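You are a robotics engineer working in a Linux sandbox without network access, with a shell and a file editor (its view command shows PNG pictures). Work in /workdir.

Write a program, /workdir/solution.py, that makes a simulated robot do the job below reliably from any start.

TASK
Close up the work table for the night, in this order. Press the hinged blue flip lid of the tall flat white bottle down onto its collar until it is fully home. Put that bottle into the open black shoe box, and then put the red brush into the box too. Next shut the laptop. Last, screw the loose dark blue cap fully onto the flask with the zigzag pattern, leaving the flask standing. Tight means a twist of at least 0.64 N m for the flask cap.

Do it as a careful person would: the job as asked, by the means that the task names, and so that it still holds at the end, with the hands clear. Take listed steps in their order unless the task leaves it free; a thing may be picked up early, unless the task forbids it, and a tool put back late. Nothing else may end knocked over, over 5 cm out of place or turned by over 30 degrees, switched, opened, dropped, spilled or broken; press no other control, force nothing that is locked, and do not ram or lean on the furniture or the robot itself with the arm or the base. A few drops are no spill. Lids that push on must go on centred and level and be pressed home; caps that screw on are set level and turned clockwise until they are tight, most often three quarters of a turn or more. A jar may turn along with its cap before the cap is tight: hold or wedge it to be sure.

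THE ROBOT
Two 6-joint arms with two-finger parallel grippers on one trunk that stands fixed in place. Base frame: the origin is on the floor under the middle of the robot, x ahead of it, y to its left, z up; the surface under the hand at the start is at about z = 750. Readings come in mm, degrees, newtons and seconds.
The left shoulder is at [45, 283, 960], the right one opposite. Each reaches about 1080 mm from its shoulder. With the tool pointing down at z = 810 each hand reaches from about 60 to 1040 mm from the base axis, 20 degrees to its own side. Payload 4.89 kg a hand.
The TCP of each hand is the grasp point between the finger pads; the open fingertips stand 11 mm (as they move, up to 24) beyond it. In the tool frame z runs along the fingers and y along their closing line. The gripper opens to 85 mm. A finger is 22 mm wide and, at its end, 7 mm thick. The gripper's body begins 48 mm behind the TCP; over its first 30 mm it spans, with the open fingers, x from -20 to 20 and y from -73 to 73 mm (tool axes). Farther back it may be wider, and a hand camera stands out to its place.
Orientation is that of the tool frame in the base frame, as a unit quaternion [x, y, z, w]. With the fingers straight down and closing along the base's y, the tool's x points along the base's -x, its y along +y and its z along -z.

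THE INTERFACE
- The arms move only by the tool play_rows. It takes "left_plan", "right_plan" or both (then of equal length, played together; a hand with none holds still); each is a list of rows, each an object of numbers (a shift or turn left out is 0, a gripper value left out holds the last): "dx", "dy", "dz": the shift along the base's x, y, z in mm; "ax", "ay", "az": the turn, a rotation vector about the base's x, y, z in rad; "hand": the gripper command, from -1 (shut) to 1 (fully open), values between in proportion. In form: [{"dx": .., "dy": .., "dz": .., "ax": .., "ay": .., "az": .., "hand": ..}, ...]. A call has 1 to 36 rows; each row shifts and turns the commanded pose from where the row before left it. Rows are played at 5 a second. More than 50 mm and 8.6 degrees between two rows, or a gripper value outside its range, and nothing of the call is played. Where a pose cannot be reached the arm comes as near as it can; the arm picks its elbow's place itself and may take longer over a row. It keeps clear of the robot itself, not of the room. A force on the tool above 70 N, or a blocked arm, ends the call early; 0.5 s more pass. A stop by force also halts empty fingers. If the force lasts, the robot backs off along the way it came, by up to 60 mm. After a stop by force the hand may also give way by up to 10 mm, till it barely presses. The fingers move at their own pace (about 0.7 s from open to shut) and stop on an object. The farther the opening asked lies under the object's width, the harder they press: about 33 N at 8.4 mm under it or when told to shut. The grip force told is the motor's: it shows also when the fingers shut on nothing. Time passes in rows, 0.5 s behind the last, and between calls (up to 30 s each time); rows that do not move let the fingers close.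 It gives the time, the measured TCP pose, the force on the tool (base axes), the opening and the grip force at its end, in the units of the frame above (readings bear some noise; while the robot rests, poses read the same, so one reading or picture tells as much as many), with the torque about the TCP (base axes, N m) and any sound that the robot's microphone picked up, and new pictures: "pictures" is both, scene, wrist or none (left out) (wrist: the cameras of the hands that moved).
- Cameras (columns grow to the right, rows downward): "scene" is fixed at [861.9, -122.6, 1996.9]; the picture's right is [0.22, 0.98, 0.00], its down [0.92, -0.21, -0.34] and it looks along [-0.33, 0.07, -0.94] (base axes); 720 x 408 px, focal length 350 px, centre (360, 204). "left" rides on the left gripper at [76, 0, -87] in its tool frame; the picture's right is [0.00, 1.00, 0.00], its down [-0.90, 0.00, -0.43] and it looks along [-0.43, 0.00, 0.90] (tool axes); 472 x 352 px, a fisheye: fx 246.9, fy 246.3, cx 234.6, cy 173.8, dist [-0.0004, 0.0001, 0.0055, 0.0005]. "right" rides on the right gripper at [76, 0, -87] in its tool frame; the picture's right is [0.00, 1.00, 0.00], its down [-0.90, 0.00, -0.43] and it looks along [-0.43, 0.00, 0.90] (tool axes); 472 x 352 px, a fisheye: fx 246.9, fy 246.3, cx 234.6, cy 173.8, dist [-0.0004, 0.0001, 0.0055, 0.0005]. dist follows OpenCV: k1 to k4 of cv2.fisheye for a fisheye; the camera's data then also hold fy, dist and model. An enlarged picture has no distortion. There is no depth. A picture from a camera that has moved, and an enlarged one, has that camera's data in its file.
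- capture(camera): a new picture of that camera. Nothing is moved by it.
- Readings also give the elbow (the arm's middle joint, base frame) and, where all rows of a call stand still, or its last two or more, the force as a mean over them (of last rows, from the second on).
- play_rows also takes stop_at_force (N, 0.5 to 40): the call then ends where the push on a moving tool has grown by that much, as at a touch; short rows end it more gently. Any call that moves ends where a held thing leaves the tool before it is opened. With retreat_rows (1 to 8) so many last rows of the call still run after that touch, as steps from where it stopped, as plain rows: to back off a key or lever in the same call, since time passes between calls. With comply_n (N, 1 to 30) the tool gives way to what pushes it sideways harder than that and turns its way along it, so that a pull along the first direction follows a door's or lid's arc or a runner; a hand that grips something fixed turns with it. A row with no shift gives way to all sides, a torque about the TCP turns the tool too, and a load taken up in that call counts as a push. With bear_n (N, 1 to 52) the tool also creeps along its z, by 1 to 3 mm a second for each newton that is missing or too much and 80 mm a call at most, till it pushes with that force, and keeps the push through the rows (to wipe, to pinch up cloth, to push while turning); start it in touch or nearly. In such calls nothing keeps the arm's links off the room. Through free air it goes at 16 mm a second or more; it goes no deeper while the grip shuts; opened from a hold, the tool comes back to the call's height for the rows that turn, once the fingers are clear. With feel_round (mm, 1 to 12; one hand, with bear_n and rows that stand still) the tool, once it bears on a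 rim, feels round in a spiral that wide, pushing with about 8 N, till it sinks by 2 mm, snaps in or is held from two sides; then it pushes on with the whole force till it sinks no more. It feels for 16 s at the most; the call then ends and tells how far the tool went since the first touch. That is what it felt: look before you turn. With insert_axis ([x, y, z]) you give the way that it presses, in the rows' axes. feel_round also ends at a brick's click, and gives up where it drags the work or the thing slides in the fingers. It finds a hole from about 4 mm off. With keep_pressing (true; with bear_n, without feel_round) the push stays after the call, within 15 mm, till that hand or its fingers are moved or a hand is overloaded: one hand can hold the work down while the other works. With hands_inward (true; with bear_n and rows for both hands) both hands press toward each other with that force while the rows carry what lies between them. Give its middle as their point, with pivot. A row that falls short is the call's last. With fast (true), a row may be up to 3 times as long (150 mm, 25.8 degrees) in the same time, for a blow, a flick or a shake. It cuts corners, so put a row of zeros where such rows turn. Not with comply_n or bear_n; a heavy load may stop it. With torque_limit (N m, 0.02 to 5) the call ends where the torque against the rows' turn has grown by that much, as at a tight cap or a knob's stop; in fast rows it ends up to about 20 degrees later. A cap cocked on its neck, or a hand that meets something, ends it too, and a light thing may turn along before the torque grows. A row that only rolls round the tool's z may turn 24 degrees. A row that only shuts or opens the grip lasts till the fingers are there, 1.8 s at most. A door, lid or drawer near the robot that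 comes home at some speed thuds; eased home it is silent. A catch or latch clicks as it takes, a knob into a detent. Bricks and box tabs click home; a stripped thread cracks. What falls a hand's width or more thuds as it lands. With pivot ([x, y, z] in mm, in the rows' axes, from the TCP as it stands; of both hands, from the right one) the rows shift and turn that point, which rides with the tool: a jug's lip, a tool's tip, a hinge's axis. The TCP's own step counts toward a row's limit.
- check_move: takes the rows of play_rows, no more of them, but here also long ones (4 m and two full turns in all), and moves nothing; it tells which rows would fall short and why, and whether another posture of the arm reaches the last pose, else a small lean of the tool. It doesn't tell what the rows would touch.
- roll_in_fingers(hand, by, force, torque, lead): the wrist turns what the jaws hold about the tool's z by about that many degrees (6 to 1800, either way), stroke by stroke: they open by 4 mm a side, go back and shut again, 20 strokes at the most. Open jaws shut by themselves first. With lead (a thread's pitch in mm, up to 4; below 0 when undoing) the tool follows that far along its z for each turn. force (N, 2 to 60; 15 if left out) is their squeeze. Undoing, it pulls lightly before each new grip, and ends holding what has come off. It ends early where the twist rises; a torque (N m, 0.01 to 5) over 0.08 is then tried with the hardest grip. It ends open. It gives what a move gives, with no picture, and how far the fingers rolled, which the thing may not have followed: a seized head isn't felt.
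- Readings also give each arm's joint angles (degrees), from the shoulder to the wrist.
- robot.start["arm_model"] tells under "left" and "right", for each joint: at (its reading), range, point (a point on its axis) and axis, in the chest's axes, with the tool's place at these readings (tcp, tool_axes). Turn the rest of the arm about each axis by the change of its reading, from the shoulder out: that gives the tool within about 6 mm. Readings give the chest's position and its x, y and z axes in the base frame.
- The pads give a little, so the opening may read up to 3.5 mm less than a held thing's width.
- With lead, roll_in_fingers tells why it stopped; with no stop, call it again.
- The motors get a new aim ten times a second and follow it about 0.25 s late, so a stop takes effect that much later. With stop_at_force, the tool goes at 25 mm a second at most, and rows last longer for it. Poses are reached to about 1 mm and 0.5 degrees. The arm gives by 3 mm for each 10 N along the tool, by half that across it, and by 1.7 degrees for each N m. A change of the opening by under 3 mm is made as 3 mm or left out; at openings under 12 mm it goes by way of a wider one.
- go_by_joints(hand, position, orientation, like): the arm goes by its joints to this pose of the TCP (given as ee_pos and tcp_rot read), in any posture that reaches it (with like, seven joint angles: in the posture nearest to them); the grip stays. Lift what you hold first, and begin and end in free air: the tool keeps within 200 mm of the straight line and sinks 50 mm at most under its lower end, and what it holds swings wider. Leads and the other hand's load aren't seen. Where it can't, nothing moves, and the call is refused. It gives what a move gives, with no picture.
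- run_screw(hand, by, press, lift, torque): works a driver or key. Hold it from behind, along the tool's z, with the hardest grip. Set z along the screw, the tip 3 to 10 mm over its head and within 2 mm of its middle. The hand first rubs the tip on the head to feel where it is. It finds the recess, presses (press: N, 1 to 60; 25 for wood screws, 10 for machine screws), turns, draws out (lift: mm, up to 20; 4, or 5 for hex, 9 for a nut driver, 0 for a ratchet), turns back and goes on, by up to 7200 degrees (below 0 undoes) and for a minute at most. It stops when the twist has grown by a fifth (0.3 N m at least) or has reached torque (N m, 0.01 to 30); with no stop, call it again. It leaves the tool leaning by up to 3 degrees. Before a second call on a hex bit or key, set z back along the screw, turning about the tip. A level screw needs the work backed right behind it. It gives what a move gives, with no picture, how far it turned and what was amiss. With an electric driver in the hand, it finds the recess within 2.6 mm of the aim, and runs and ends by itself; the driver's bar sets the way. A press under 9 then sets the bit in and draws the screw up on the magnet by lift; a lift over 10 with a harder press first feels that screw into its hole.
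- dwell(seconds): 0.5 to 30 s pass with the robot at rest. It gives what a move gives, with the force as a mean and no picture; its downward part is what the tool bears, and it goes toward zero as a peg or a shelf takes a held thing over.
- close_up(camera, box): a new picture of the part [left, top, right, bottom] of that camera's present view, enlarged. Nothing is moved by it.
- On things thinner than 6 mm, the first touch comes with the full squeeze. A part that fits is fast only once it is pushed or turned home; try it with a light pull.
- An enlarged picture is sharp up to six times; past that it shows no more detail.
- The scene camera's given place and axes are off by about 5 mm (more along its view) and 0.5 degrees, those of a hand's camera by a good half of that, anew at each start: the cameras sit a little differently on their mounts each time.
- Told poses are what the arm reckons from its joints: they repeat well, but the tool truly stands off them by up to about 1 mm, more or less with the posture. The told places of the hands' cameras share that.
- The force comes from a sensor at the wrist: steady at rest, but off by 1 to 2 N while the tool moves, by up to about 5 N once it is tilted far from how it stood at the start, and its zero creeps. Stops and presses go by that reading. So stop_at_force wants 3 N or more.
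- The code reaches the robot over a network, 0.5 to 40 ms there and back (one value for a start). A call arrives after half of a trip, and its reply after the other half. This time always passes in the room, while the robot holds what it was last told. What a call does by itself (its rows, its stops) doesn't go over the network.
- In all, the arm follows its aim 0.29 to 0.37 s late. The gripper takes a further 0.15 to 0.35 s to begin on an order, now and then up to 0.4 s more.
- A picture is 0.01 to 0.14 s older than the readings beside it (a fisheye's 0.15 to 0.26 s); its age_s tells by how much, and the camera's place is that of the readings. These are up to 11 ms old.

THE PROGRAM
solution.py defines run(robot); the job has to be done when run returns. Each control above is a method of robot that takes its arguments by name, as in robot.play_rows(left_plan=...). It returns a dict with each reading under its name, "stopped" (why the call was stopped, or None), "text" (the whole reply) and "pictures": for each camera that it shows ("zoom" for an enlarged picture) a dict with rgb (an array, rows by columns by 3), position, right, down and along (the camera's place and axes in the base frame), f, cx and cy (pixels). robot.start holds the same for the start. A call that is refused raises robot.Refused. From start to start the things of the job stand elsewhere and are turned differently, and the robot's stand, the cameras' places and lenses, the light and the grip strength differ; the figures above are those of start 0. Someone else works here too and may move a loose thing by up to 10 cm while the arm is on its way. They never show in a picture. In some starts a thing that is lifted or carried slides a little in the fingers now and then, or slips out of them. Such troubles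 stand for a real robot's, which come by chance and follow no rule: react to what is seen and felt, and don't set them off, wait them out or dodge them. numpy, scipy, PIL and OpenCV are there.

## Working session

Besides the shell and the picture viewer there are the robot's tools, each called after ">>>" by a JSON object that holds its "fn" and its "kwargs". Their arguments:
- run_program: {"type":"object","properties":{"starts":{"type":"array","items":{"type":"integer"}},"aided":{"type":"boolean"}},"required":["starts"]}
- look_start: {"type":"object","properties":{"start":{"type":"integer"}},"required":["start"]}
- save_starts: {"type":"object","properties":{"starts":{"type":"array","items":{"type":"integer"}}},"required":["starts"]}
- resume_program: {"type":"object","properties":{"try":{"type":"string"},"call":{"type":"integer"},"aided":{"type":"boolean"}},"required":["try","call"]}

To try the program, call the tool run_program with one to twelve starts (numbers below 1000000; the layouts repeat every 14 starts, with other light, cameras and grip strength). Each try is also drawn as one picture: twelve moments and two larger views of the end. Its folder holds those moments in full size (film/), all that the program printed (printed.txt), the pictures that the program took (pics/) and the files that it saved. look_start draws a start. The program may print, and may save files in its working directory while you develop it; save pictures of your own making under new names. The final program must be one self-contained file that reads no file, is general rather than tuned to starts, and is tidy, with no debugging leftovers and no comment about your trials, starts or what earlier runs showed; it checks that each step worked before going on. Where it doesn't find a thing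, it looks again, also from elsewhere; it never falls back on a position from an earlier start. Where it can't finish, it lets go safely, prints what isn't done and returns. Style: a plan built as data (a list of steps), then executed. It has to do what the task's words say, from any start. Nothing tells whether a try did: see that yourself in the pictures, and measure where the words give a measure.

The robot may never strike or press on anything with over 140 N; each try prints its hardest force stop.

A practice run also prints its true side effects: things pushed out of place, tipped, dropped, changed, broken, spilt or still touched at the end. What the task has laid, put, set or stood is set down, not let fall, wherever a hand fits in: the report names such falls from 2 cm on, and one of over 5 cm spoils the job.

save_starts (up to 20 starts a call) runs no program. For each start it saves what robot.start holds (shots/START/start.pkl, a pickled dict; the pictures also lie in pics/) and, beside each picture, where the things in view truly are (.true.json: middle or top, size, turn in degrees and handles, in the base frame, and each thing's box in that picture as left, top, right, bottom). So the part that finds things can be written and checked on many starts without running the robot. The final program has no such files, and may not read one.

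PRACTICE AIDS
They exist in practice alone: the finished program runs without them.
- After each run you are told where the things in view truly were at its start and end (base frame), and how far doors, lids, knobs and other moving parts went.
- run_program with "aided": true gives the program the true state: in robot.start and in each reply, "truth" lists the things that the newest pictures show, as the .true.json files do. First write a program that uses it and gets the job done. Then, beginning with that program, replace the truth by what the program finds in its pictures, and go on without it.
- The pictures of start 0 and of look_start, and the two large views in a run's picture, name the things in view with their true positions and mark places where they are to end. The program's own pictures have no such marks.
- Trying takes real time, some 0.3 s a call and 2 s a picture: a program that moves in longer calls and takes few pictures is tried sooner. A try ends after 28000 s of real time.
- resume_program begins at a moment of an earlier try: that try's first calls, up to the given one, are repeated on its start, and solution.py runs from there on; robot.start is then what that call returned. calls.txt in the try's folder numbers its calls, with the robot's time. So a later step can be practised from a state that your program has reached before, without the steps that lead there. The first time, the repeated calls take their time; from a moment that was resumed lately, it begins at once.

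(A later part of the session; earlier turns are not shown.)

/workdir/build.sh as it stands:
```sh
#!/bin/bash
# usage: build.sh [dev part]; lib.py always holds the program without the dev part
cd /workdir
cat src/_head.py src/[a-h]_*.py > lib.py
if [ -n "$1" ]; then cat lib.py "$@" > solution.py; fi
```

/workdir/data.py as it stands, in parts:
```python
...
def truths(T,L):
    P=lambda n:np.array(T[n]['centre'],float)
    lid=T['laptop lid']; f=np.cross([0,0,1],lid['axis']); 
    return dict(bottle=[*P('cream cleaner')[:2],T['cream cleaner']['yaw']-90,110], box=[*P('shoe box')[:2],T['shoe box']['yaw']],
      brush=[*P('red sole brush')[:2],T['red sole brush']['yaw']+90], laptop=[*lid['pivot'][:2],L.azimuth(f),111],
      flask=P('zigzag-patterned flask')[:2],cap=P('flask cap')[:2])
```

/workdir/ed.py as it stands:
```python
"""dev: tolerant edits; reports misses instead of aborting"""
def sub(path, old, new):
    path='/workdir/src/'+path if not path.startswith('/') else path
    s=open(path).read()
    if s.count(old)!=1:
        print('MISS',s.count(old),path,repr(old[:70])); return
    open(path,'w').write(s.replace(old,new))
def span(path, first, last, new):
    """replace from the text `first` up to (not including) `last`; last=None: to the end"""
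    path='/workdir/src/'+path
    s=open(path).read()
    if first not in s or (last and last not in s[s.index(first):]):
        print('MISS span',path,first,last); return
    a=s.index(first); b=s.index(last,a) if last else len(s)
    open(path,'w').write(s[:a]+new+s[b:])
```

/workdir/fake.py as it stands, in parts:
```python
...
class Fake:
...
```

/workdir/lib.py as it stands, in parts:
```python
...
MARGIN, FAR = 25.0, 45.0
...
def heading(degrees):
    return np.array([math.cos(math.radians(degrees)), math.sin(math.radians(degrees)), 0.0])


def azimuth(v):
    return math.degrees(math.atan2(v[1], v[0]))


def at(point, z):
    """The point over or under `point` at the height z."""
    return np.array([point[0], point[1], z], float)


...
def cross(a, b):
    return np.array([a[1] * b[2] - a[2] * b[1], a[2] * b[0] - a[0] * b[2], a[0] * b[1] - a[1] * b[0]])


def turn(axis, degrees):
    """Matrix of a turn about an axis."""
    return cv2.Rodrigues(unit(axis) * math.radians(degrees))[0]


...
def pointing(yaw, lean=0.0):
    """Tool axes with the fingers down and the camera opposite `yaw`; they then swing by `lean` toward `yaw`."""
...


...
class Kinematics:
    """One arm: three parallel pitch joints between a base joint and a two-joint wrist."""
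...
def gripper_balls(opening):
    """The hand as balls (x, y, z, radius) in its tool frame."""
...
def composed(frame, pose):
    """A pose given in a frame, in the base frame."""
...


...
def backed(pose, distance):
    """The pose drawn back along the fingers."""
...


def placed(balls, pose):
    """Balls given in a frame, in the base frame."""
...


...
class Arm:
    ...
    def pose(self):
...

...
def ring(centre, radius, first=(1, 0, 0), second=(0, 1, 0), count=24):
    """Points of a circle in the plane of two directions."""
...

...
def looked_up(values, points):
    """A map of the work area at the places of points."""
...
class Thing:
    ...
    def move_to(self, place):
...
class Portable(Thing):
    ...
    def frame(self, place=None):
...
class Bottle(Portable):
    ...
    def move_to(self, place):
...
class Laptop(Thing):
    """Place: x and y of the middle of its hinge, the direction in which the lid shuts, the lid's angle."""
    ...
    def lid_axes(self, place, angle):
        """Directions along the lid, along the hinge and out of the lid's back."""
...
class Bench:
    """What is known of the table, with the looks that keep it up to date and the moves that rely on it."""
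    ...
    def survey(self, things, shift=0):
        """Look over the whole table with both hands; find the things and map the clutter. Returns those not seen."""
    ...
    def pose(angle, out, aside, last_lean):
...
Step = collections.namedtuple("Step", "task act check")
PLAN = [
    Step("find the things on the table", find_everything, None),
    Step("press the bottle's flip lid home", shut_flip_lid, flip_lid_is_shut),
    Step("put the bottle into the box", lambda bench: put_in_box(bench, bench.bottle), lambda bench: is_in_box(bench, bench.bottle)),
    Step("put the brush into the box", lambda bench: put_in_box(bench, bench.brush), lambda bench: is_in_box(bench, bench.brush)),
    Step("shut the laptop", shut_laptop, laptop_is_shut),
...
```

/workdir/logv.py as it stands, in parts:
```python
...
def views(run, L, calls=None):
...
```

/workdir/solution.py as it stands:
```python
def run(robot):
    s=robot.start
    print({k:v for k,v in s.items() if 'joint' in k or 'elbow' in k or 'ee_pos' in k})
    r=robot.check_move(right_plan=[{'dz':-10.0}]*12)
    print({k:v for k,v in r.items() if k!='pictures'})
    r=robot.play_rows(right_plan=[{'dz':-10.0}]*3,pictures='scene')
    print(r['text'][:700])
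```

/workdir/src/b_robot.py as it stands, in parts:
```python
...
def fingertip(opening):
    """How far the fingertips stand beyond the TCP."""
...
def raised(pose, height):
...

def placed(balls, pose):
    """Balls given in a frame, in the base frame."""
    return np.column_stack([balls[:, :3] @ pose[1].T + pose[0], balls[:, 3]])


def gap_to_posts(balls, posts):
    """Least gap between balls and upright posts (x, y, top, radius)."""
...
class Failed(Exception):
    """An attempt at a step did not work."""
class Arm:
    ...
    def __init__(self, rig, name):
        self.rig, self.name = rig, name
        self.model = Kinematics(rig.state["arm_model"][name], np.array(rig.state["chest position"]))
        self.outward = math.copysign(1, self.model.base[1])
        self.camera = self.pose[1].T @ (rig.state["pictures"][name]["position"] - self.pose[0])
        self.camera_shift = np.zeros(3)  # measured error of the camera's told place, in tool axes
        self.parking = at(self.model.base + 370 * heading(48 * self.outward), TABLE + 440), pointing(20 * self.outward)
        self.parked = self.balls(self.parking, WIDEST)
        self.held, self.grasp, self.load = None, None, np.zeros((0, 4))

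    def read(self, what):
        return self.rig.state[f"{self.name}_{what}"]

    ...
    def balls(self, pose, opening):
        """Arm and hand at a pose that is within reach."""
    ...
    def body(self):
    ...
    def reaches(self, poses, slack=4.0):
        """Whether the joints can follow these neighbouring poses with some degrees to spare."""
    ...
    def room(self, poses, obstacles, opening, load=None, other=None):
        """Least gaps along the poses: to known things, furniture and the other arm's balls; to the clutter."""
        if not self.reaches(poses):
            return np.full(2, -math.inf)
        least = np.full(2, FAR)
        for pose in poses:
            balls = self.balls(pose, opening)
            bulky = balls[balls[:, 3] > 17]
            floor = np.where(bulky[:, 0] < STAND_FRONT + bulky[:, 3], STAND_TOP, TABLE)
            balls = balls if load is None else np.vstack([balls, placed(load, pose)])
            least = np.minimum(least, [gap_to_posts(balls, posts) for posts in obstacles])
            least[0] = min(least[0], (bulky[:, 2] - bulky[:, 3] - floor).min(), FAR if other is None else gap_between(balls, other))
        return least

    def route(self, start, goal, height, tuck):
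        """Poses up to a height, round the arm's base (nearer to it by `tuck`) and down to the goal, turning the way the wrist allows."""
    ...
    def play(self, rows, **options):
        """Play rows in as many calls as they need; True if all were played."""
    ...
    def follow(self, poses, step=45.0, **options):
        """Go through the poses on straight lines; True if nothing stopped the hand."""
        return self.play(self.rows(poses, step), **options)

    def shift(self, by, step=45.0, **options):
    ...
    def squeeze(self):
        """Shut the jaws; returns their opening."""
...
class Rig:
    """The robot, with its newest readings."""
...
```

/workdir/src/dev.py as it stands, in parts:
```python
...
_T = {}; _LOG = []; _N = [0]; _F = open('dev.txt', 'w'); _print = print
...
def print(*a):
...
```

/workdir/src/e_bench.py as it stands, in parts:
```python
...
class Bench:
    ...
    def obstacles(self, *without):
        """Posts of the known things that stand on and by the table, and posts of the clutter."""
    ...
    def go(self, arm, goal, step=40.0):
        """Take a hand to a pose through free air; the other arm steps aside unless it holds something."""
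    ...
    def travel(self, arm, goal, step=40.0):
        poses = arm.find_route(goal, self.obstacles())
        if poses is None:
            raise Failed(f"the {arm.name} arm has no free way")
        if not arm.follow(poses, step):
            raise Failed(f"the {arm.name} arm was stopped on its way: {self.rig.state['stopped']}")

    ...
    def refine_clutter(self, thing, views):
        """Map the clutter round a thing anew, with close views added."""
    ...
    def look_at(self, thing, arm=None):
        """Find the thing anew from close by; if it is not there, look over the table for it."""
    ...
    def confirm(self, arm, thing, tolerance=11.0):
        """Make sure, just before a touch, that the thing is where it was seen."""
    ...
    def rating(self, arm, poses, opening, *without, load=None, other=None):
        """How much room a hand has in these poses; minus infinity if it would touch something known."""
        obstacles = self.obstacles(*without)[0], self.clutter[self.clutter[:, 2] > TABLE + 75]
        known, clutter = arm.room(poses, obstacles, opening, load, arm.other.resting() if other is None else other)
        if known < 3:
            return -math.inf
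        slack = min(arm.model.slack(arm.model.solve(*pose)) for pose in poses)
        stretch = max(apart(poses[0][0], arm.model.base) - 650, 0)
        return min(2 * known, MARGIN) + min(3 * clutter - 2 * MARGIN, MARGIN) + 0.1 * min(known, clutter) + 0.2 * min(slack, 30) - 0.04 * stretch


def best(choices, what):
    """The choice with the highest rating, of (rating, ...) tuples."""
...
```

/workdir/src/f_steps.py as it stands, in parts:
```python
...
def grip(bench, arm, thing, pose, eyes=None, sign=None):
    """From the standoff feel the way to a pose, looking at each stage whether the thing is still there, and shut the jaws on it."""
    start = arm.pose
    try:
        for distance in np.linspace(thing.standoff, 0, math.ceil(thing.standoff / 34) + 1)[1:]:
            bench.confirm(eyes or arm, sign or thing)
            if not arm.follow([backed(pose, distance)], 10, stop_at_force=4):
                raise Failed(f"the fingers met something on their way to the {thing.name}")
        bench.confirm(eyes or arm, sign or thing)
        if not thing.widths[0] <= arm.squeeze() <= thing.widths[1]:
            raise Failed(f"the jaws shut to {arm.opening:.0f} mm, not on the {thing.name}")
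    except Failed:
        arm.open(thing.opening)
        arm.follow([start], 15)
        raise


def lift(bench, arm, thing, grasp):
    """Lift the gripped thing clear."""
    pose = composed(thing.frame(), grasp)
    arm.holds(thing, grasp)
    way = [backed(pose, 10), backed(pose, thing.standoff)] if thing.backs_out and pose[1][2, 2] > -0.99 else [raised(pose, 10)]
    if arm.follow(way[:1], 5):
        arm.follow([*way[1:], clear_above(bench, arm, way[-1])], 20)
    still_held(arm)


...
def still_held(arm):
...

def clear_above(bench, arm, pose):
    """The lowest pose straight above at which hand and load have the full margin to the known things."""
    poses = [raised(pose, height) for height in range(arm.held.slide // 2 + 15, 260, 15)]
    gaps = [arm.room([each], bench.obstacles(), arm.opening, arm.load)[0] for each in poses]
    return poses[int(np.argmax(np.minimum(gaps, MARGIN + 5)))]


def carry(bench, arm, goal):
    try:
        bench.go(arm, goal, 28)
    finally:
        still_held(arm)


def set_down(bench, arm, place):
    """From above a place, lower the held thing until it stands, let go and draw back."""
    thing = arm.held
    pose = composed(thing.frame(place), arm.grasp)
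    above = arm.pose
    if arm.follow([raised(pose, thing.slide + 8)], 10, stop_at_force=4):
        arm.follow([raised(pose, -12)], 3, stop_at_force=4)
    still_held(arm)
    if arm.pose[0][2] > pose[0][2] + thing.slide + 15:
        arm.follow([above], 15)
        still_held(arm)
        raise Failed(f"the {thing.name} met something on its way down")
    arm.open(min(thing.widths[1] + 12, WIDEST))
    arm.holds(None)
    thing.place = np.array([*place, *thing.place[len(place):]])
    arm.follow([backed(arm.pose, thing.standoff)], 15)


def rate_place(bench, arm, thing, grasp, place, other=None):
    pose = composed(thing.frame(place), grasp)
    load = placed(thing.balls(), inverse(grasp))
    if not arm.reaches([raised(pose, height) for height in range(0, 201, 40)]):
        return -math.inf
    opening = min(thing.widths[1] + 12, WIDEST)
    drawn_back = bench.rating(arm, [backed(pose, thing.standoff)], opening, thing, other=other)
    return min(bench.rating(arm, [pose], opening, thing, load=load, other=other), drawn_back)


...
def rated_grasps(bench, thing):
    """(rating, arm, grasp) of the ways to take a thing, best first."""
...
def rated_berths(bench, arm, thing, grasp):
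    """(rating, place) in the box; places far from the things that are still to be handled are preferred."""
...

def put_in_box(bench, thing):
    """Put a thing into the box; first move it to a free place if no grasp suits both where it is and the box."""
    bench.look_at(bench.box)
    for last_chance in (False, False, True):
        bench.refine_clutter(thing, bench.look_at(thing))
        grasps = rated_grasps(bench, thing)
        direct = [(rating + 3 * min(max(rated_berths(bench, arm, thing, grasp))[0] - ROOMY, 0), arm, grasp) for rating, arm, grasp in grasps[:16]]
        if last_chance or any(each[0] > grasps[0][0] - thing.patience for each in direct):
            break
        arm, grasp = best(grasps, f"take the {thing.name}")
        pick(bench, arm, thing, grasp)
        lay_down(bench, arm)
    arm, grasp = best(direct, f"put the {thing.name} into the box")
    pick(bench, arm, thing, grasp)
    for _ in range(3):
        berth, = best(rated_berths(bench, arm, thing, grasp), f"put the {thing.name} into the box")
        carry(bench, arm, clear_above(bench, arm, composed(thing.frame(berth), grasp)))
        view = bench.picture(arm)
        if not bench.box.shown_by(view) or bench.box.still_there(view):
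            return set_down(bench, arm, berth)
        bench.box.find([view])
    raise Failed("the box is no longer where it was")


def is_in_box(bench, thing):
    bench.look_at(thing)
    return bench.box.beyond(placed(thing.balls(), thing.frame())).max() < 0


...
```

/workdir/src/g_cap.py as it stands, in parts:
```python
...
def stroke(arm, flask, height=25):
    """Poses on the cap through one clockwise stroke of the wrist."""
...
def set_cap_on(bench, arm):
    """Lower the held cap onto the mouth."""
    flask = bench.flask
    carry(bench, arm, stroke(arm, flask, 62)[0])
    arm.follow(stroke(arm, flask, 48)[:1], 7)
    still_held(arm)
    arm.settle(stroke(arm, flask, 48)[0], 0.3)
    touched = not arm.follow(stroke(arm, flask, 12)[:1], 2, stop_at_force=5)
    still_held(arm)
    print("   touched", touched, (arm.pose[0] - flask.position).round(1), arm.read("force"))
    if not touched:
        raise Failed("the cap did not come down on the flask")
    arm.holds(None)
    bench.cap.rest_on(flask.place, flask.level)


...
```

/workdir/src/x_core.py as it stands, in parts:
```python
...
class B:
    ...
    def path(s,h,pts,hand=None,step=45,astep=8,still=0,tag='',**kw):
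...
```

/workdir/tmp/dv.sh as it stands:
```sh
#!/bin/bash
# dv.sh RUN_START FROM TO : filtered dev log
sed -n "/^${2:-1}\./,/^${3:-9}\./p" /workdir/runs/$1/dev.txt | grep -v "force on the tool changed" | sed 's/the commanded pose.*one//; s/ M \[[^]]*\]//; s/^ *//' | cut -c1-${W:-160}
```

View /workdir/runs/023_start33/film.png

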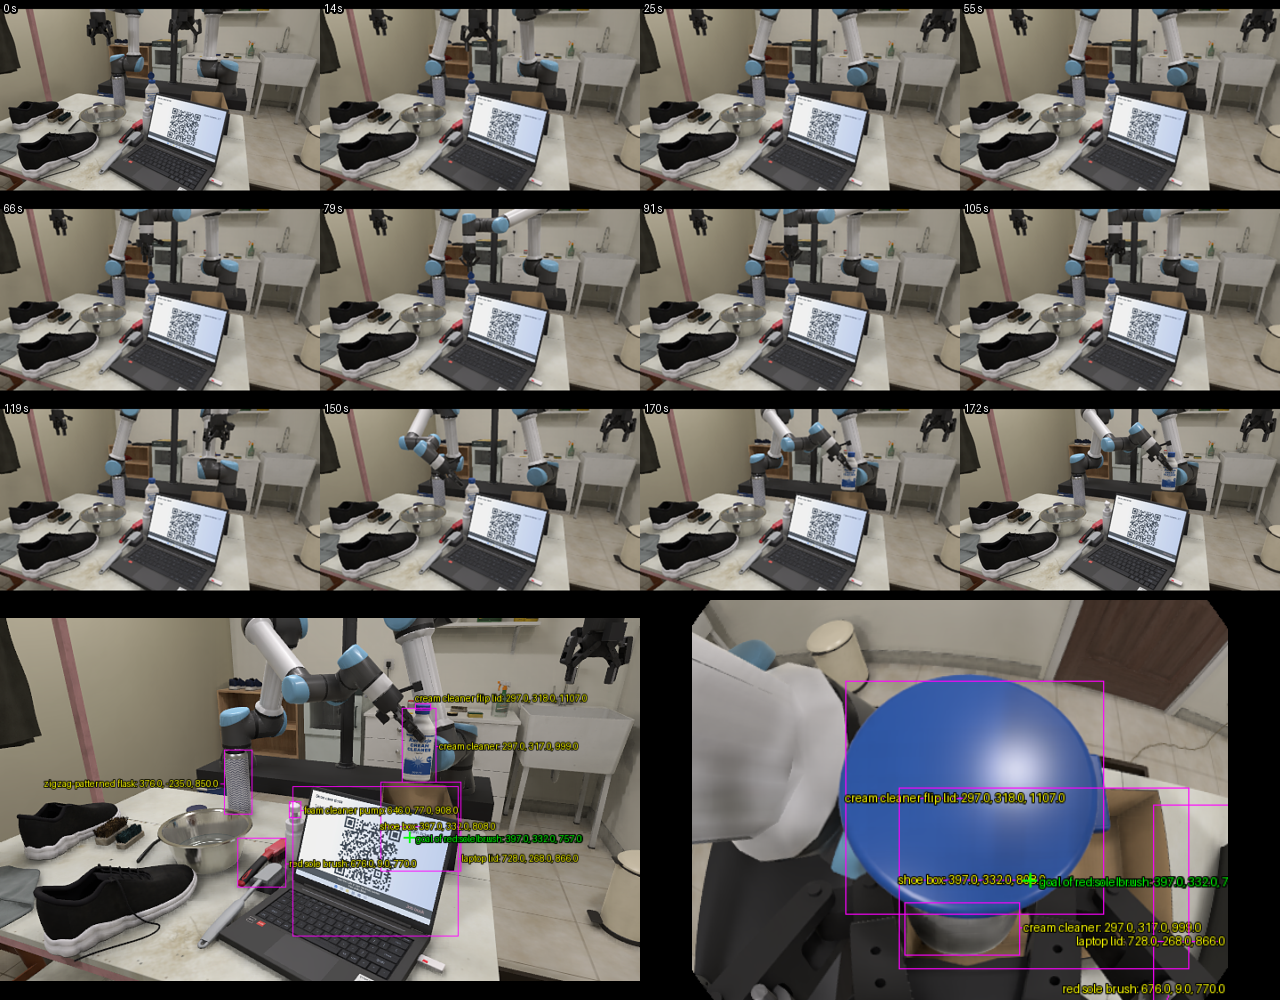

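```bash
cd /workdir && for s in 28 35; do echo "== $s"; W=175 tmp/dv.sh 022_start$s 4 5 | head -17; done; cat > tmp/t44.py <<'E'
import sys; sys.path.insert(0,'/workdir')
import lib as L, logv, numpy as np, cv2
rows=[]
for run,a,b in (('022_start28',150,180),('022_start35',130,165)):
    vs=logv.views(run,L,range(a,b)); print([(v.n,v.pose[0].round().tolist()) for v in vs])
    rows.append(np.hstack([v.raw[:,:,::-1] for v in vs[-7::2]]))
cv2.imwrite('tmp/m.png',cv2.resize(np.vstack(rows),None,fx=0.75,fy=0.75,interpolation=cv2.INTER_AREA))
E
python tmp/t44.py
```

```text
== 28
4. put the brush into the box
[find 135] box 3v True q0.76 [455. 375.   6.] err [-0.9 -0.4  0.5]
[find 144] brush 3v True q0.90 [726.   9. 169.] err [ 0.  -0.3  1.2]
[best] take the brush: -6 of 48/48 ['left'] [-22]
[truth 152] red sole brush [726.0, 9.0, 770.0] -> [806.0, -21.0, 770.0] yaw 78.0->79.0 tilt 0
[still 154] brush False q0.48
[find 154] brush 1v False q0.00 [726.   9. 169.] 
the brush is no longer where it was
[find 165] box 3v True q0.76 [455. 375.   7.] err [-0.9  0.4  0.6]
[find 174] brush 3v True q0.86 [807. -21. 169.] err [ 1.  -0.1  0.1]
[find 185] brush 3v True q0.75 [806. -20. 168.] err [-0.1  0.6 -0.7]
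[best] take the brush: -78 of 46/46 ['right'] [13]
the fingers met something on their way to the brush
[find 201] box 3v True q0.77 [454. 375.   6.] err [-1.9  0.   0.4]
[find 212] brush 3v True q0.79 [806. -21. 168.] err [ 0.1  0.1 -0.5]
[best] take the brush: -78 of 46/46 ['right'] [13]
the fingers met something on their way to the brush
== 35
4. put the brush into the box
[find 124] box 3v True q0.75 [398. 338. 136.] err [ 0.1 -0.4  0.4]
[find 133] brush 3v True q0.87 [677.  10. 170.] err [1.1 0.6 1.8]
[best] take the brush: 10 of 36/36 ['left'] [-13]
[truth 141] red sole brush [676.0, 9.0, 770.0] -> [738.0, -21.0, 770.0] yaw 78.0->79.0 tilt 0
[still 143] brush False q0.90
[find 143] brush 1v True q0.89 [737. -18. 169.] err [-1.   3.  -0.2]
the brush is no longer where it was
[find 154] box 3v True q0.75 [399. 338. 136.] err [1.4 0.1 0.2]
[find 164] brush 3v True q0.83 [738. -21. 169.] err [-0.1  0.3 -0.3]
[best] put the brush into the box: -12 of 14/16 ['right'] [0]
the fingers met something on their way to the brush
[find 180] box 3v True q0.75 [399. 338. 136.] err [ 1.3 -0.2  0. ]
[find 191] brush 3v True q0.80 [739. -21. 168.] err [ 0.8  0.1 -0.6]
[best] put the brush into the box: -24 of 11/16 ['right'] [0]
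the fingers met something on their way to the brush
[find 207] box 3v True q0.75 [399. 339. 137.] err [1.  0.5 0.7]
[(151, [619.0, 29.0, 848.0]), (154, [631.0, 27.0, 817.0]), (159, [465.0, 386.0, 1149.0]), (162, [440.0, 378.0, 1147.0]), (165, [460.0, 359.0, 1147.0]), (168, [725.0, 3.0, 1030.0]), (171, [722.0, 12.0, 1032.0]), (174, [731.0, 10.0, 1029.0]), (179, [805.0, -63.0, 1107.0])]
[(130, [671.0, 15.0, 1031.0]), (133, [683.0, 12.0, 1030.0]), (137, [571.0, 29.0, 885.0]), (140, [580.0, 26.0, 851.0]), (143, [587.0, 26.0, 818.0]), (148, [403.0, 321.0, 1147.0]), (151, [382.0, 342.0, 1147.0]), (154, [411.0, 350.0, 1147.0]), (158, [737.0, -12.0, 1032.0]), (161, [732.0, -20.0, 1032.0]), (164, [742.0, -22.0, 1032.0])]
```

View /workdir/tmp/m.png

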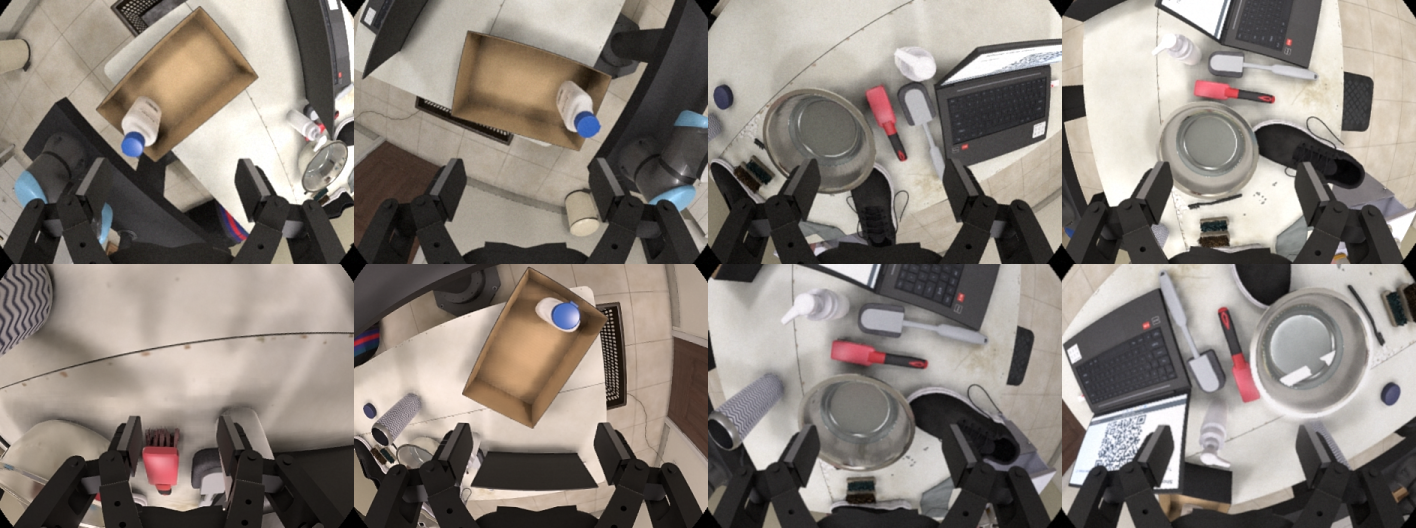

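```bash
cd /workdir && cat > tmp/t45.py <<'E'
import sys; sys.path.insert(0,'/workdir')
import lib as L, logv, numpy as np, itertools
from scipy.spatial import cKDTree
np.set_printoptions(precision=0,suppress=True,linewidth=200)
def world(T):
    c=lambda n:np.array(T[n]['centre'],float); pts={}
    b=c('steel bowl'); pts['bowl']=np.vstack([L.ring(L.at(b,z),r,count=200) for z,r in zip(np.linspace(750,846,25),np.interp(np.linspace(750,846,25),[750,775,810,842,846],[62,85,100,108,113]))])
    p=c('pump collar'); pts['pump']=np.vstack([L.ring(L.at(p,z),25 if z<880 else 20,count=40) for z in range(750,923,4)]+[L.ring(L.at(c('foam cleaner pump'),z),24,count=40) for z in (905,915,922)])
    for n,t in T.items():
        if ('trainer' in n and 'tongue' not in n) or 'scouring' in n:
            s=np.array(t['size']); R=L.turn(L.UP,t['yaw'])
            g=np.array(list(itertools.product(*[np.linspace(-x/2,x/2,int(x/5)+1) for x in s])))
            if 'trainer' in n: g=g[(g[:,0]/s[0]*2)**4+(g[:,1]/s[1]*2)**4<1]
            pts[n[:12]]=g@R.T+c(n)
    lp=L.Laptop(); lid=T['laptop lid']; lp.place=np.array([*lid['pivot'][:2],L.azimuth(np.cross(L.UP,lid['axis'])),111])
    al,ac,_=lp.lid_axes(lp.place,111); pts['lid']=np.array([lp.position+a*al+b*ac for a in range(0,218,6) for b in range(-156,157,6)])
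    return {k:cKDTree(v) for k,v in pts.items()}
def gaps(W,pose,opening):
    B=np.vstack([L.placed(L.gripper_balls(opening),L.backed(pose,d)) for d in (0,25,50)])
    g={k:(t.query(B[:,:3])[0]-B[:,3]).min() for k,t in W.items()}; g['table']=(B[:,2]-B[:,3]).min()-750+10
    return g
if __name__=='__main__':
  for run,n in (('022_start28',185),('022_start35',164)):
    v=logv.views(run,L,[n])[0]; T=v.T; W=world(T)
    if n==185: print({k:(t['centre'],t['size'],t['yaw']) for k,t in T.items() if 'size' in t and ('trainer' in k or 'brush' in k or 'bowl' in k) and 'tongue' not in k})
    fr=(L.at(T['red sole brush']['centre'],750),L.turn(L.UP,T['red sole brush']['yaw']+90)); res=[]
    for along,lean,roll,yaw in itertools.product((-70,-50,-30,-10,8,45,65,84),(-45,-30,-15,0,15,30,45,60),(-30,-20,-10,0,10,20,30),(0,180)):
        z=36 if along>20 else 32+0.22*along+4; op=50 if along>20 else 34
        pose=L.composed(fr,(np.array([along,0,z]),L.turn([1,0,0],roll)@L.turn([0,1,0],lean)@L.pointing(yaw)))
        g=gaps(W,pose,op); k=min(g,key=g.get); res.append((round(g[k]),k,along,lean,roll,yaw))
    for al in (-70,-50,-30,-10,8,45,65,84): print(run,sorted([r for r in res if r[2]==al],reverse=True)[:3], 'no roll',max(r for r in res if r[2]==al and r[4]==0))
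E
python tmp/t45.py
```

```text
{'red sole brush': ([806.0, -21.0, 770.0], [37.0, 192.0, 40.0], 79.0), 'steel bowl': ([737.0, -144.0, 798.0], [226.0, 223.0, 96.0], 90.0), 'narrow detail brush': ([732.0, -327.0, 755.0], [16.0, 172.0, 10.0], 107.0), 'stiff nylon shoe brush': ([725.0, -408.0, 768.0], [31.0, 92.0, 36.0], 99.0), 'long-handled scouring brush': ([882.0, 38.0, 767.0], [62.0, 280.0, 37.0], 83.0), 'black right trainer': ([976.0, -170.0, 811.0], [112.0, 305.0, 122.0], 68.0), 'horsehair shoe brush': ([721.0, -476.0, 772.0], [41.0, 98.0, 44.0], 99.0)}
022_start28 [(-6, 'black right ', -70, 15, 0, 180), (-6, 'black right ', -70, 15, 0, 0), (-7, 'long-handled', -70, 0, 10, 180)] no roll (-6, 'black right ', -70, 15, 0, 180)
022_start28 [(-4, 'long-handled', -50, 15, 10, 180), (-4, 'long-handled', -50, 15, 10, 0), (-4, 'long-handled', -50, 0, 10, 180)] no roll (-5, 'bowl', -50, 15, 0, 180)
022_start28 [(-2, 'long-handled', -30, -15, 10, 180), (-2, 'long-handled', -30, -15, 10, 0), (-4, 'bowl', -30, 0, 10, 180)] no roll (-9, 'bowl', -30, 0, 0, 180)
022_start28 [(0, 'long-handled', -10, -30, 10, 180), (0, 'long-handled', -10, -30, 10, 0), (-5, 'long-handled', -10, 15, 20, 0)] no roll (-9, 'black right ', -10, -30, 0, 180)
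022_start28 [(-3, 'long-handled', 8, -30, 20, 180), (-3, 'long-handled', 8, -30, 20, 0), (-3, 'bowl', 8, -15, 20, 180)] no roll (-12, 'bowl', 8, 15, 0, 180)
022_start28 [(-10, 'bowl', 45, -15, 20, 180), (-10, 'bowl', 45, -15, 20, 0), (-10, 'bowl', 45, -30, 20, 180)] no roll (-13, 'bowl', 45, 60, 0, 180)
022_start28 [(-2, 'bowl', 65, 60, -30, 180), (-2, 'bowl', 65, 60, -30, 0), (-7, 'bowl', 65, 60, -20, 180)] no roll (-12, 'bowl', 65, 30, 0, 180)
022_start28 [(-1, 'long-handled', 84, 60, -30, 180), (-1, 'long-handled', 84, 60, -30, 0), (-3, 'bowl', 84, 45, -30, 180)] no roll (-9, 'pump', 84, 60, 0, 180)
022_start35 [(-7, 'long-handled', -70, 0, 10, 180), (-7, 'long-handled', -70, 0, 10, 0), (-8, 'long-handled', -70, 15, 10, 180)] no roll (-8, 'bowl', -70, 15, 0, 180)
022_start35 [(-4, 'long-handled', -50, -15, 10, 180), (-4, 'long-handled', -50, -15, 10, 0), (-6, 'bowl', -50, 0, 10, 180)] no roll (-9, 'bowl', -50, 0, 0, 180)
022_start35 [(-3, 'black right ', -30, -30, 10, 180), (-3, 'black right ', -30, -30, 10, 0), (-6, 'long-handled', -30, 0, 20, 180)] no roll (-11, 'bowl', -30, -15, 0, 180)
022_start35 [(-5, 'long-handled', -10, -30, 20, 180), (-5, 'long-handled', -10, -30, 20, 0), (-5, 'bowl', -10, -15, 20, 180)] no roll (-12, 'bowl', -10, 0, 0, 180)
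022_start35 [(-7, 'long-handled', 8, -15, 30, 180), (-7, 'long-handled', 8, -15, 30, 0), (-7, 'bowl', 8, 0, 30, 0)] no roll (-10, 'bowl', 8, -30, 0, 180)
022_start35 [(-6, 'bowl', 45, 60, -30, 180), (-6, 'bowl', 45, 60, -30, 0), (-11, 'bowl', 45, 60, -20, 180)] no roll (-12, 'bowl', 45, 60, 0, 180)
022_start35 [(0, 'long-handled', 65, 60, -30, 180), (0, 'long-handled', 65, 60, -30, 0), (-3, 'long-handled', 65, 60, -10, 180)] no roll (-7, 'pump', 65, 60, 0, 180)
022_start35 [(10, 'pump', 84, 60, -30, 0), (9, 'table', 84, 60, -30, 180), (8, 'bowl', 84, 45, -30, 180)] no roll (-4, 'pump', 84, 60, 0, 180)
```

```bash
cd /workdir && grep -h "\[call" runs/022_start37/dev.txt | cut -c1-150 | sed 's/.*\] stopped/stopped/' | sed 's/row [0-9]*//' | sort | uniq -c; cat tr.py | head -20
python - <<'E'
from ed import *
# wider margin to the other arm's shoulder and upper arm
sub('b_robot.py','''        least = np.full(2, FAR)
        for pose in poses:''','''        least = np.full(2, FAR)
        if other is not None:
            other = other + np.outer(other[:, 3] > 60, [0, 0, 0, 30])  # the robot keeps farther from its upper arms
        for pose in poses:''')
sub('b_robot.py','''        """Go through the poses on straight lines; True if nothing stopped the hand."""
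        return self.play(self.rows(poses, step), **options)
''','''        """Go through the poses on straight lines; True if nothing kept the hand from the last."""
        return self.play(self.rows(poses, step), **options) and np.linalg.norm(self.pose[0] - poses[-1][0]) < 8

    def touch(self, pose, step, force):
        """Feel toward a pose; True if the hand met something. A load that slides stops it too, but not twice at one spot."""
        last = None
        for _ in range(4):
            if self.follow([pose], step, stop_at_force=force):
                return False
            if "force" not in (self.rig.state["stopped"] or "") or (last is not None and np.linalg.norm(self.pose[0] - last) < 3):
                break
            last = self.pose[0]
        return True
''')
sub('b_robot.py','''        self.held, self.grasp, self.load = None, None, np.zeros((0, 4))

    def read''','''        self.held, self.grasp, self.load = None, None, np.zeros((0, 4))
        self.shunned = []  # poses that the hand was kept from

    def read''')
sub('e_bench.py','''was stopped on its way: {self.rig.state['stopped']}")''','''was stopped on its way")''')
sub('e_bench.py','''        return min(2 * known, MARGIN) + min(3 * clutter - 2 * MARGIN, MARGIN) + 0.1 * min(known, clutter) + 0.2 * min(slack, 30) - 0.04 * stretch
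''','''        tried = sum(any(alike(pose, shunned) for pose in poses) for shunned in arm.shunned)
        free = min(2 * known, MARGIN) + min(3 * clutter - 2 * MARGIN, MARGIN) + 0.1 * min(known, clutter)
        return free + 0.2 * min(slack, 30) - 0.04 * stretch - 60 * tried
''')
sub('b_robot.py','''def placed(balls, pose):''','''def alike(pose, other):
    return np.linalg.norm(pose[0] - other[0]) < 22 and np.trace(pose[1].T @ other[1]) > 2.95


def placed(balls, pose):''')
sub('f_steps.py','''                raise Failed(f"the fingers met something on their way to the {thing.name}")''','''                arm.shunned.append(pose)
                raise Failed(f"the fingers met something on their way to the {thing.name}")''')
sub('f_steps.py','''clear_above(bench, arm, way[-1])], 20)''','''clear_above(bench, arm, way[-1], 12)], 20)''')
sub('f_steps.py','''def clear_above(bench, arm, pose):''','''def clear_above(bench, arm, pose, least=None):''')
sub('f_steps.py','''range(arm.held.slide // 2 + 15, 260, 15)]''','''range(least or arm.held.slide // 2 + 15, 260, 15)]''')
span('f_steps.py','def carry(','def set_down','''def carry(bench, arm, goal):
    """Take the held thing to a pose; it stays low over the bare table for as much of the way as it can."""
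    def free(pose):
        over_table = (looked_up(bench.spare, placed(arm.load, pose)) > 25).all()
        return over_table and arm.room([pose], bench.obstacles(), arm.opening, arm.load, arm.other.body()).min() >= MARGIN

    start = arm.pose
    low = list(itertools.takewhile(free, arm.route(start, (at(goal[0], start[0][2]), goal[1]), 0, 0)))
    try:
        if start[0][2] < goal[0][2] and low and arm.reaches([start, *low]) and not arm.follow(low, 28):
            raise Failed(f"the {arm.name} arm was stopped on its way")
        bench.go(arm, goal, 28)
    finally:
        still_held(arm)


''')
sub('f_steps.py','''    if arm.follow([raised(pose, thing.slide + 8)], 10, stop_at_force=4):
        arm.follow([raised(pose, -12)], 3, stop_at_force=4)
    still_held(arm)
    if arm.pose[0][2] > pose[0][2] + thing.slide + 15:
''','''    if above[0][2] > pose[0][2] + thing.slide:
        arm.follow([raised(pose, thing.slide)], 10, stop_at_force=4)
        still_held(arm)
    arm.touch(raised(pose, -12), 3, 4)
    still_held(arm)
    if arm.pose[0][2] > pose[0][2] + thing.slide + 15:
        arm.shunned.append(pose)
''')
sub('f_steps.py','''    drawn_back = bench.rating(arm, [backed(pose, thing.standoff)], opening, thing, other=other)
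''','''    drawn_back = bench.rating(arm, [backed(pose, thing.standoff), raised(pose, 110)], opening, thing, other=other)
''')
span('f_steps.py','    for _ in range(3):\n        berth','def is_in_box','''    berth, = best(rated_berths(bench, arm, thing, grasp), f"put the {thing.name} into the box")
    carry(bench, arm, clear_above(bench, arm, composed(thing.frame(berth), grasp)))
    set_down(bench, arm, berth)


''')
sub('g_cap.py','touched = not arm.follow(stroke(arm, flask, 12)[:1], 2, stop_at_force=5)','touched = arm.touch(stroke(arm, flask, 12)[0], 2, 5)')
sub('f_steps.py','''def put_in_box(bench, thing):''','''def draw_out(bench, brush):
    """Press the shut fingertips on the brush's head and slide it over the table to where there is room to grip it."""
    posts, ways = np.vstack(bench.obstacles(brush)), []
    for turned, distance in itertools.product(range(-180, 180, 12), (70, 100, 140, 190)):
        shifts = np.linspace(0, distance, 8)[:, None] * heading(brush.place[2] + turned)
        gaps = [gap_to_posts(placed(brush.balls(), brush.frame(brush.place + shift)), posts) for shift in shifts]
        if looked_up(bench.inland, brush.position + shifts).min() > 80:
            ways.append((2 * min(gaps[1:]) + gaps[-1] - 0.1 * abs(turned) - 0.05 * distance, shifts))
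    head = composed(brush.frame(), (np.array([62.0, 0, 40]), np.eye(3)))[0]
    choices = []
    for (score, shifts), arm in itertools.product(sorted(ways, key=lambda way: way[0])[-3:], bench.arms):
        for yaw, lean in itertools.product(range(0, 360, 30), (0, -12, 12)):
            rot = pointing(brush.place[2] + yaw, lean)
            poses = [backed((head + shift, rot), fingertip(0)) for shift in shifts]
            choices.append((score + bench.rating(arm, [backed(poses[0], 80), *poses], 0, brush), arm, poses))
    arm, poses = best(choices, "slide the brush out")
    bench.go(arm, backed(poses[0], 100))
    bench.confirm(arm, brush)
    arm.squeeze()
    try:
        if not arm.touch(backed(poses[0], -12), 3, 3) or arm.pose[0][2] > poses[0][0][2] + 10:
            arm.shunned.append(poses[0])
            raise Failed("the fingers did not come down on the brush")
        way = poses[-1][0] - poses[0][0]
        arm.shift(way, 5, bear_n=5, stop_at_force=12)
        brush.move_to(brush.place + at(arm.pose[0] - poses[0][0], 0))
    finally:
        arm.follow([backed(arm.pose, 100)], 15)


def put_in_box(bench, thing):''')
E
cat > tmp/resume.py <<'E'

# ---- dev: resume harness
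import sys as _sys; _sys.path.insert(0, '/workdir')
import tr as _tr
_run2 = run
def run(robot):
    st = dict(_tr.start(0)); pics = st['pictures']; first = Rig.__init__
    st0 = dict(st); st.update(robot.start); st['pictures'] = pics
    def init(self, r):
        class R: start = st0
        first(self, R); self.robot = r; self.state.update({k: v for k, v in st.items() if k != 'pictures'})
        for a in self.arms:
            a.model = Kinematics(st0['arm_model'][a.name], np.array(st['chest position']))
    Rig.__init__ = init
    for t in _tr_truth(robot): _T[t['name']] = t
    PLAN[1:] = STEPS
    _run2(robot)
def _tr_truth(robot): return robot.start.get('truth', [])
E
cat > tmp/x1.py <<'E'
def _x(bench):
    bench.refine_clutter(bench.brush, bench.look_at(bench.brush))
    print(' grasps', [round(g[0]) for g in rated_grasps(bench, bench.brush)[:3]])
    draw_out(bench, bench.brush)
    bench.refine_clutter(bench.brush, bench.look_at(bench.brush))
    print(' grasps', bench.brush.place, [round(g[0]) for g in rated_grasps(bench, bench.brush)[:3]])
ATTEMPTS = 1
STEPS = [Step('x', _x, None), PLAN[3], PLAN[-1]]
E
./build.sh src/dev.py tmp/resume.py tmp/x1.py
```

```text
      4 stopped in  (left hand): the force on the tool changed by as much as was asked; the commanded pose now l 
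      1 stopped in  (left hand): the force on the tool changed by as much as was asked; the commanded pose now li ['heard: click']
      1 stopped in  (right hand): the force on the tool changed by as much as was asked; the commanded pose now  
      3 stopped in  (right hand): the torque grew by the amount asked; the commanded pose is now the measured on 
import json,glob,pickle
def truth(i):
    d={}
    for c in ('scene','left','right'):
        for t in json.load(open(f'shots/{i}/pics/000_{c}.true.json'))['things']:
            d.setdefault(t['name'],t)
    return d
def start(i): return pickle.load(open(f'shots/{i}/start.pkl','rb'))
```

>>> {"fn": "resume_program", "kwargs": {"try": "022_start35", "call": 164, "aided": true}}

```text
start 35: the program crashed; ended at 274 s after 0 calls; force stops 0; side effects: none; picture: runs/024_start35/film.png
truly, at the start (base frame, mm): cream cleaner flip lid middle [309.0, 92.0, 974.0], turned to 110.0 degrees (shut 0.0, open 150.0); cream cleaner middle [339.0, 94.0, 853.0], turned 93.0 degrees; shoe box middle [398.0, 338.0, 808.0], turned -44.0 degrees; red sole brush middle [676.0, 9.0, 770.0], turned 78.0 degrees; laptop lid middle [728.0, 268.0, 866.0], turned to 111.0 degrees (shut 0.0, open 111.0); zigzag-patterned flask middle [470.0, -91.0, 850.0], turned -54.0 degrees; foam cleaner pump middle [646.0, 77.0, 908.0], slid to -0.0 (shut 0.0, open 13.0); pump collar middle [650.0, 79.0, 823.0], turned -60.0 degrees; steel bowl middle [687.0, -144.0, 798.0], turned 90.0 degrees; foam cleaner bottle middle [650.0, 79.0, 812.0], turned -60.0 degrees; flask cap middle [450.0, -350.0, 761.0], turned 90.0 degrees; narrow detail brush middle [682.0, -327.0, 755.0], turned 107.0 degrees
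truly, at the end (base frame, mm): cream cleaner flip lid middle [326.0, 407.0, 964.0], turned to -0.0 degrees (shut 0.0, open 150.0); cream cleaner middle [326.0, 406.0, 857.0], turned -136.0 degrees; shoe box middle [398.0, 338.0, 808.0], turned -44.0 degrees; red sole brush middle [738.0, -21.0, 770.0], turned 79.0 degrees; laptop lid middle [728.0, 268.0, 866.0], turned to 111.0 degrees (shut 0.0, open 111.0); zigzag-patterned flask middle [470.0, -91.0, 850.0], turned -54.0 degrees; foam cleaner pump middle [646.0, 77.0, 908.0], slid to -0.0 (shut 0.0, open 13.0); pump collar middle [650.0, 79.0, 823.0], turned -60.0 degrees; foam cleaner bottle middle [650.0, 79.0, 812.0], turned -60.0 degrees; steel bowl middle [687.0, -144.0, 798.0], turned 90.0 degrees; long-handled scouring brush middle [832.0, 38.0, 767.0], turned 83.0 degrees; laptop grave key middle [784.0, 115.0, 765.0], slid to -0.0 (shut 0.0, open 2.0); laptop esc key middle [769.0, 120.0, 765.0], slid to -0.0 (shut 0.0, open 2.0); laptop tab key middle [804.0, 115.0, 765.0], slid to -0.0 (shut 0.0, open 2.0); tongue of the black right trainer middle [928.0, -169.0, 838.0], turned to -0.0 degrees (shut 0.0, open 50.0); laptop caps key middle [824.0, 112.0, 765.0], slid to -0.0 (shut 0.0, open 2.0)
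truly, parts that move: cream cleaner flip lid turns from 0 (shut) to 150 (open) degrees: 110 at the start, -0 to 110 on the way, -0 at the end; laptop lid turns from 0 (shut) to 111 (open) degrees: 111 at the start, 111 to 111 on the way, 111 at the end; foam cleaner pump slides from 0 (shut) to 13 (open) mm: -0 at the start, -0 to -0 on the way, -0 at the end; tongue of the black right trainer turns from 0 (shut) to 50 (open) degrees: -0 at the start, -0 to -0 on the way, -0 at the end; tongue of the black left trainer turns from 0 (shut) to 50 (open) degrees: -0 at the start, -0 to -0 on the way, -0 at the end; laptop grave key slides from 0 (shut) to 2 (open) mm: -0 at the start, -0 to -0 on the way, -0 at the end; laptop one key slides from 0 (shut) to 2 (open) mm: -0 at the start, -0 to -0 on the way, -0 at the end; laptop two key slides from 0 (shut) to 2 (open) mm: -0 at the start, -0 to -0 on the way, -0 at the end
Traceback (most recent call last):
  File "solution.py", line 1759, in run
    st = dict(_tr.start(0)); pics = st['pictures']; first = Rig.__init__
              ~~~~~~~~~^^^
  File "/workdir/tr.py", line 8, in start
    def start(i): return pickle.load(open(f'shots/{i}/start.pkl','rb'))
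                                     ~~~~^^^^^^^^^^^^^^^^^^^^^^^^^^^^^
FileNotFoundError: [Errno 2] No such file or directory: 'shots/0/start.pkl'
```

```bash
cd /workdir && sed -i "s#f'shots/#f'/workdir/shots/#" tr.py && ./build.sh src/dev.py tmp/resume.py tmp/x1.py
```

```text
(no output)
```

>>> {"fn": "resume_program", "kwargs": {"try": "022_start35", "call": 164, "aided": true}}

```text
start 35: the program ran to its end; ended at 405 s after 79 calls; force stops 0; side effects: none; picture: runs/025_start35/film.png
truly, at the start (base frame, mm): cream cleaner flip lid middle [309.0, 92.0, 974.0], turned to 110.0 degrees (shut 0.0, open 150.0); cream cleaner middle [339.0, 94.0, 853.0], turned 93.0 degrees; shoe box middle [398.0, 338.0, 808.0], turned -44.0 degrees; red sole brush middle [676.0, 9.0, 770.0], turned 78.0 degrees; laptop lid middle [728.0, 268.0, 866.0], turned to 111.0 degrees (shut 0.0, open 111.0); zigzag-patterned flask middle [470.0, -91.0, 850.0], turned -54.0 degrees; foam cleaner pump middle [646.0, 77.0, 908.0], slid to -0.0 (shut 0.0, open 13.0); pump collar middle [650.0, 79.0, 823.0], turned -60.0 degrees; steel bowl middle [687.0, -144.0, 798.0], turned 90.0 degrees; foam cleaner bottle middle [650.0, 79.0, 812.0], turned -60.0 degrees; flask cap middle [450.0, -350.0, 761.0], turned 90.0 degrees; narrow detail brush middle [682.0, -327.0, 755.0], turned 107.0 degrees
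truly, at the end (base frame, mm): cream cleaner flip lid middle [326.0, 407.0, 964.0], turned to -0.0 degrees (shut 0.0, open 150.0); cream cleaner middle [326.0, 406.0, 857.0], turned -136.0 degrees; shoe box middle [398.0, 338.0, 808.0], turned -44.0 degrees; red sole brush middle [738.0, -21.0, 770.0], turned 79.0 degrees; laptop lid middle [728.0, 268.0, 866.0], turned to 111.0 degrees (shut 0.0, open 111.0); zigzag-patterned flask middle [470.0, -91.0, 850.0], turned -54.0 degrees
truly, parts that move: cream cleaner flip lid turns from 0 (shut) to 150 (open) degrees: 110 at the start, -0 to 110 on the way, -0 at the end; laptop lid turns from 0 (shut) to 111 (open) degrees: 111 at the start, 111 to 111 on the way, 111 at the end; foam cleaner pump slides from 0 (shut) to 13 (open) mm: -0 at the start, -0 to -0 on the way, -0 at the end; laptop grave key slides from 0 (shut) to 2 (open) mm: -0 at the start, -0 to -0 on the way, -0 at the end; laptop esc key slides from 0 (shut) to 2 (open) mm: -0 at the start, -0 to -0 on the way, -0 at the end; laptop tab key slides from 0 (shut) to 2 (open) mm: -0 at the start, -0 to -0 on the way, -0 at the end; tongue of the black right trainer turns from 0 (shut) to 50 (open) degrees: -0 at the start, -0 to -0 on the way, -0 at the end; laptop caps key slides from 0 (shut) to 2 (open) mm: -0 at the start, -0 to -0 on the way, -0 at the end
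1. find the things on the table
2. x
 grasps [-69, -69, -69]
  the fingers did not come down on the brush
Not done: x; put the brush into the box
```

```bash
cd /workdir && cat runs/025_start35/dev.txt | cut -c1-170; cat > tmp/replay.py <<'E'
"""dev: a Bench rebuilt from a run's pictures"""
import sys; sys.path.insert(0,'/workdir')
import lib as L, logv, numpy as np, cv2, tr, fake, data
np.set_printoptions(precision=1,suppress=True,linewidth=200)
def bench(run, upto=33):
    vs=logv.views(run,L); i=int(run.split('start')[-1])
    b=L.Bench(fake.Fake(tr.start(i%14),L.Kinematics))
    sv=[v for v in vs if v.n<=upto]; it=iter(sv)
    class A:
        pass
    b.SURVEY=[(400,400)]*((len(sv)+1)//2); b.picture=lambda arm: next(it,sv[-1]); go=b.go; b.go=lambda *a:None
    b.survey(b.things); b.go=go; del b.SURVEY
    return b,vs
def draw(b,centre,half=200,scale=2,extra=()):
    im=np.full((2*half*scale,2*half*scale,3),255,np.uint8)
    px=lambda p:(int((p[1]-centre[1]+half)*scale),int((p[0]-centre[0]+half)*scale))
    known,cl=b.obstacles()
    for p in cl[np.argsort(cl[:,2])]:
        c=cv2.applyColorMap(np.uint8([[np.clip((p[2]-750)*1.3,0,255)]]),cv2.COLORMAP_JET)[0,0].tolist(); cv2.circle(im,px(p),int(p[3]*scale),c,-1)
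    for p in known: cv2.circle(im,px(p),int(p[3]*scale),(90,90,90),1)
    for p in extra: cv2.circle(im,px(p),int(p[3]*scale),(255,0,255),1)
    return im
E
cat > tmp/t46.py <<'E'
from replay import *
ims=[]
for run,a in (('025_start35',range(34,46)),('022_start28',range(175,186))):
    b,vs=bench(run); cl=[v for v in vs if v.n in a]; print([v.n for v in cl])
    b.brush.place=np.array(data.truths(cl[-1].T,L)['brush']); b.refine_clutter(b.brush,cl[-3:]); T=cl[-1].T
    ims.append(draw(b,b.brush.place,extra=[(*T['steel bowl']['centre'],113),(*T['pump collar']['centre'],25)],half=180))
    if '025' in run: print([(v.n,v.pose[0],v.pose[1][:,2]) for v in vs[-2:]])
cv2.imwrite('tmp/m.png',np.hstack(ims))
E
cd /workdir && PYTHONPATH=tmp python tmp/t46.py
```

```text
1. find the things on the table
    [find 31] bottle 10v False q0.00 None 
    [find 31] box 10v True q0.82 [397. 341. 136.] err [-1.1  2.6  0.2]
    [find 31] brush 10v True q0.51 [737. -19. 169.] err [-0.7  2.1  0.3]
    [find 31] laptop 10v True q0.88 [765. 253. -16. 111.] err [-4.  -3.8  0.1  0.4]
    [find 31] flask 10v True q0.91 [470. -91.] err [-0.  -0.4]
    [find 31] cap 10v True q0.86 [ 450. -351.] err [ 0.2 -0.6]
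    [find 62] bottle 10v True q0.80 [326. 411.  68.  10.] err [ -0.1   4.7 -65.7  10.1]
2. x
    [find 71] brush 3v True q0.82 [738. -21. 169.] err [ 0.4 -0.4 -0.4]
 grasps [-69, -69, -69]
    [best] slide the brush out: -47 of 175/216 ['right'] []
      [call 76 t=395.5] stopped in row 32 (right hand): the force on the tool changed by as much as was asked; the commanded pose now  
      [call 77 t=396.4] stopped in row 2 (right hand): the force on the tool changed by as much as was asked; the commanded pose now l 
  the fingers did not come down on the brush
Not done: x; put the brush into the box
cpu 17Traceback (most recent call last):
  File "/workdir/tmp/t46.py", line 1, in <module>
    from replay import *
  File "/workdir/tmp/replay.py", line 3, in <module>
    import lib as L, logv, numpy as np, cv2, tr, fake, data
  File "/workdir/lib.py", line 7, in <module>
    import cv2
ModuleNotFoundError: No module named 'cv2'
```

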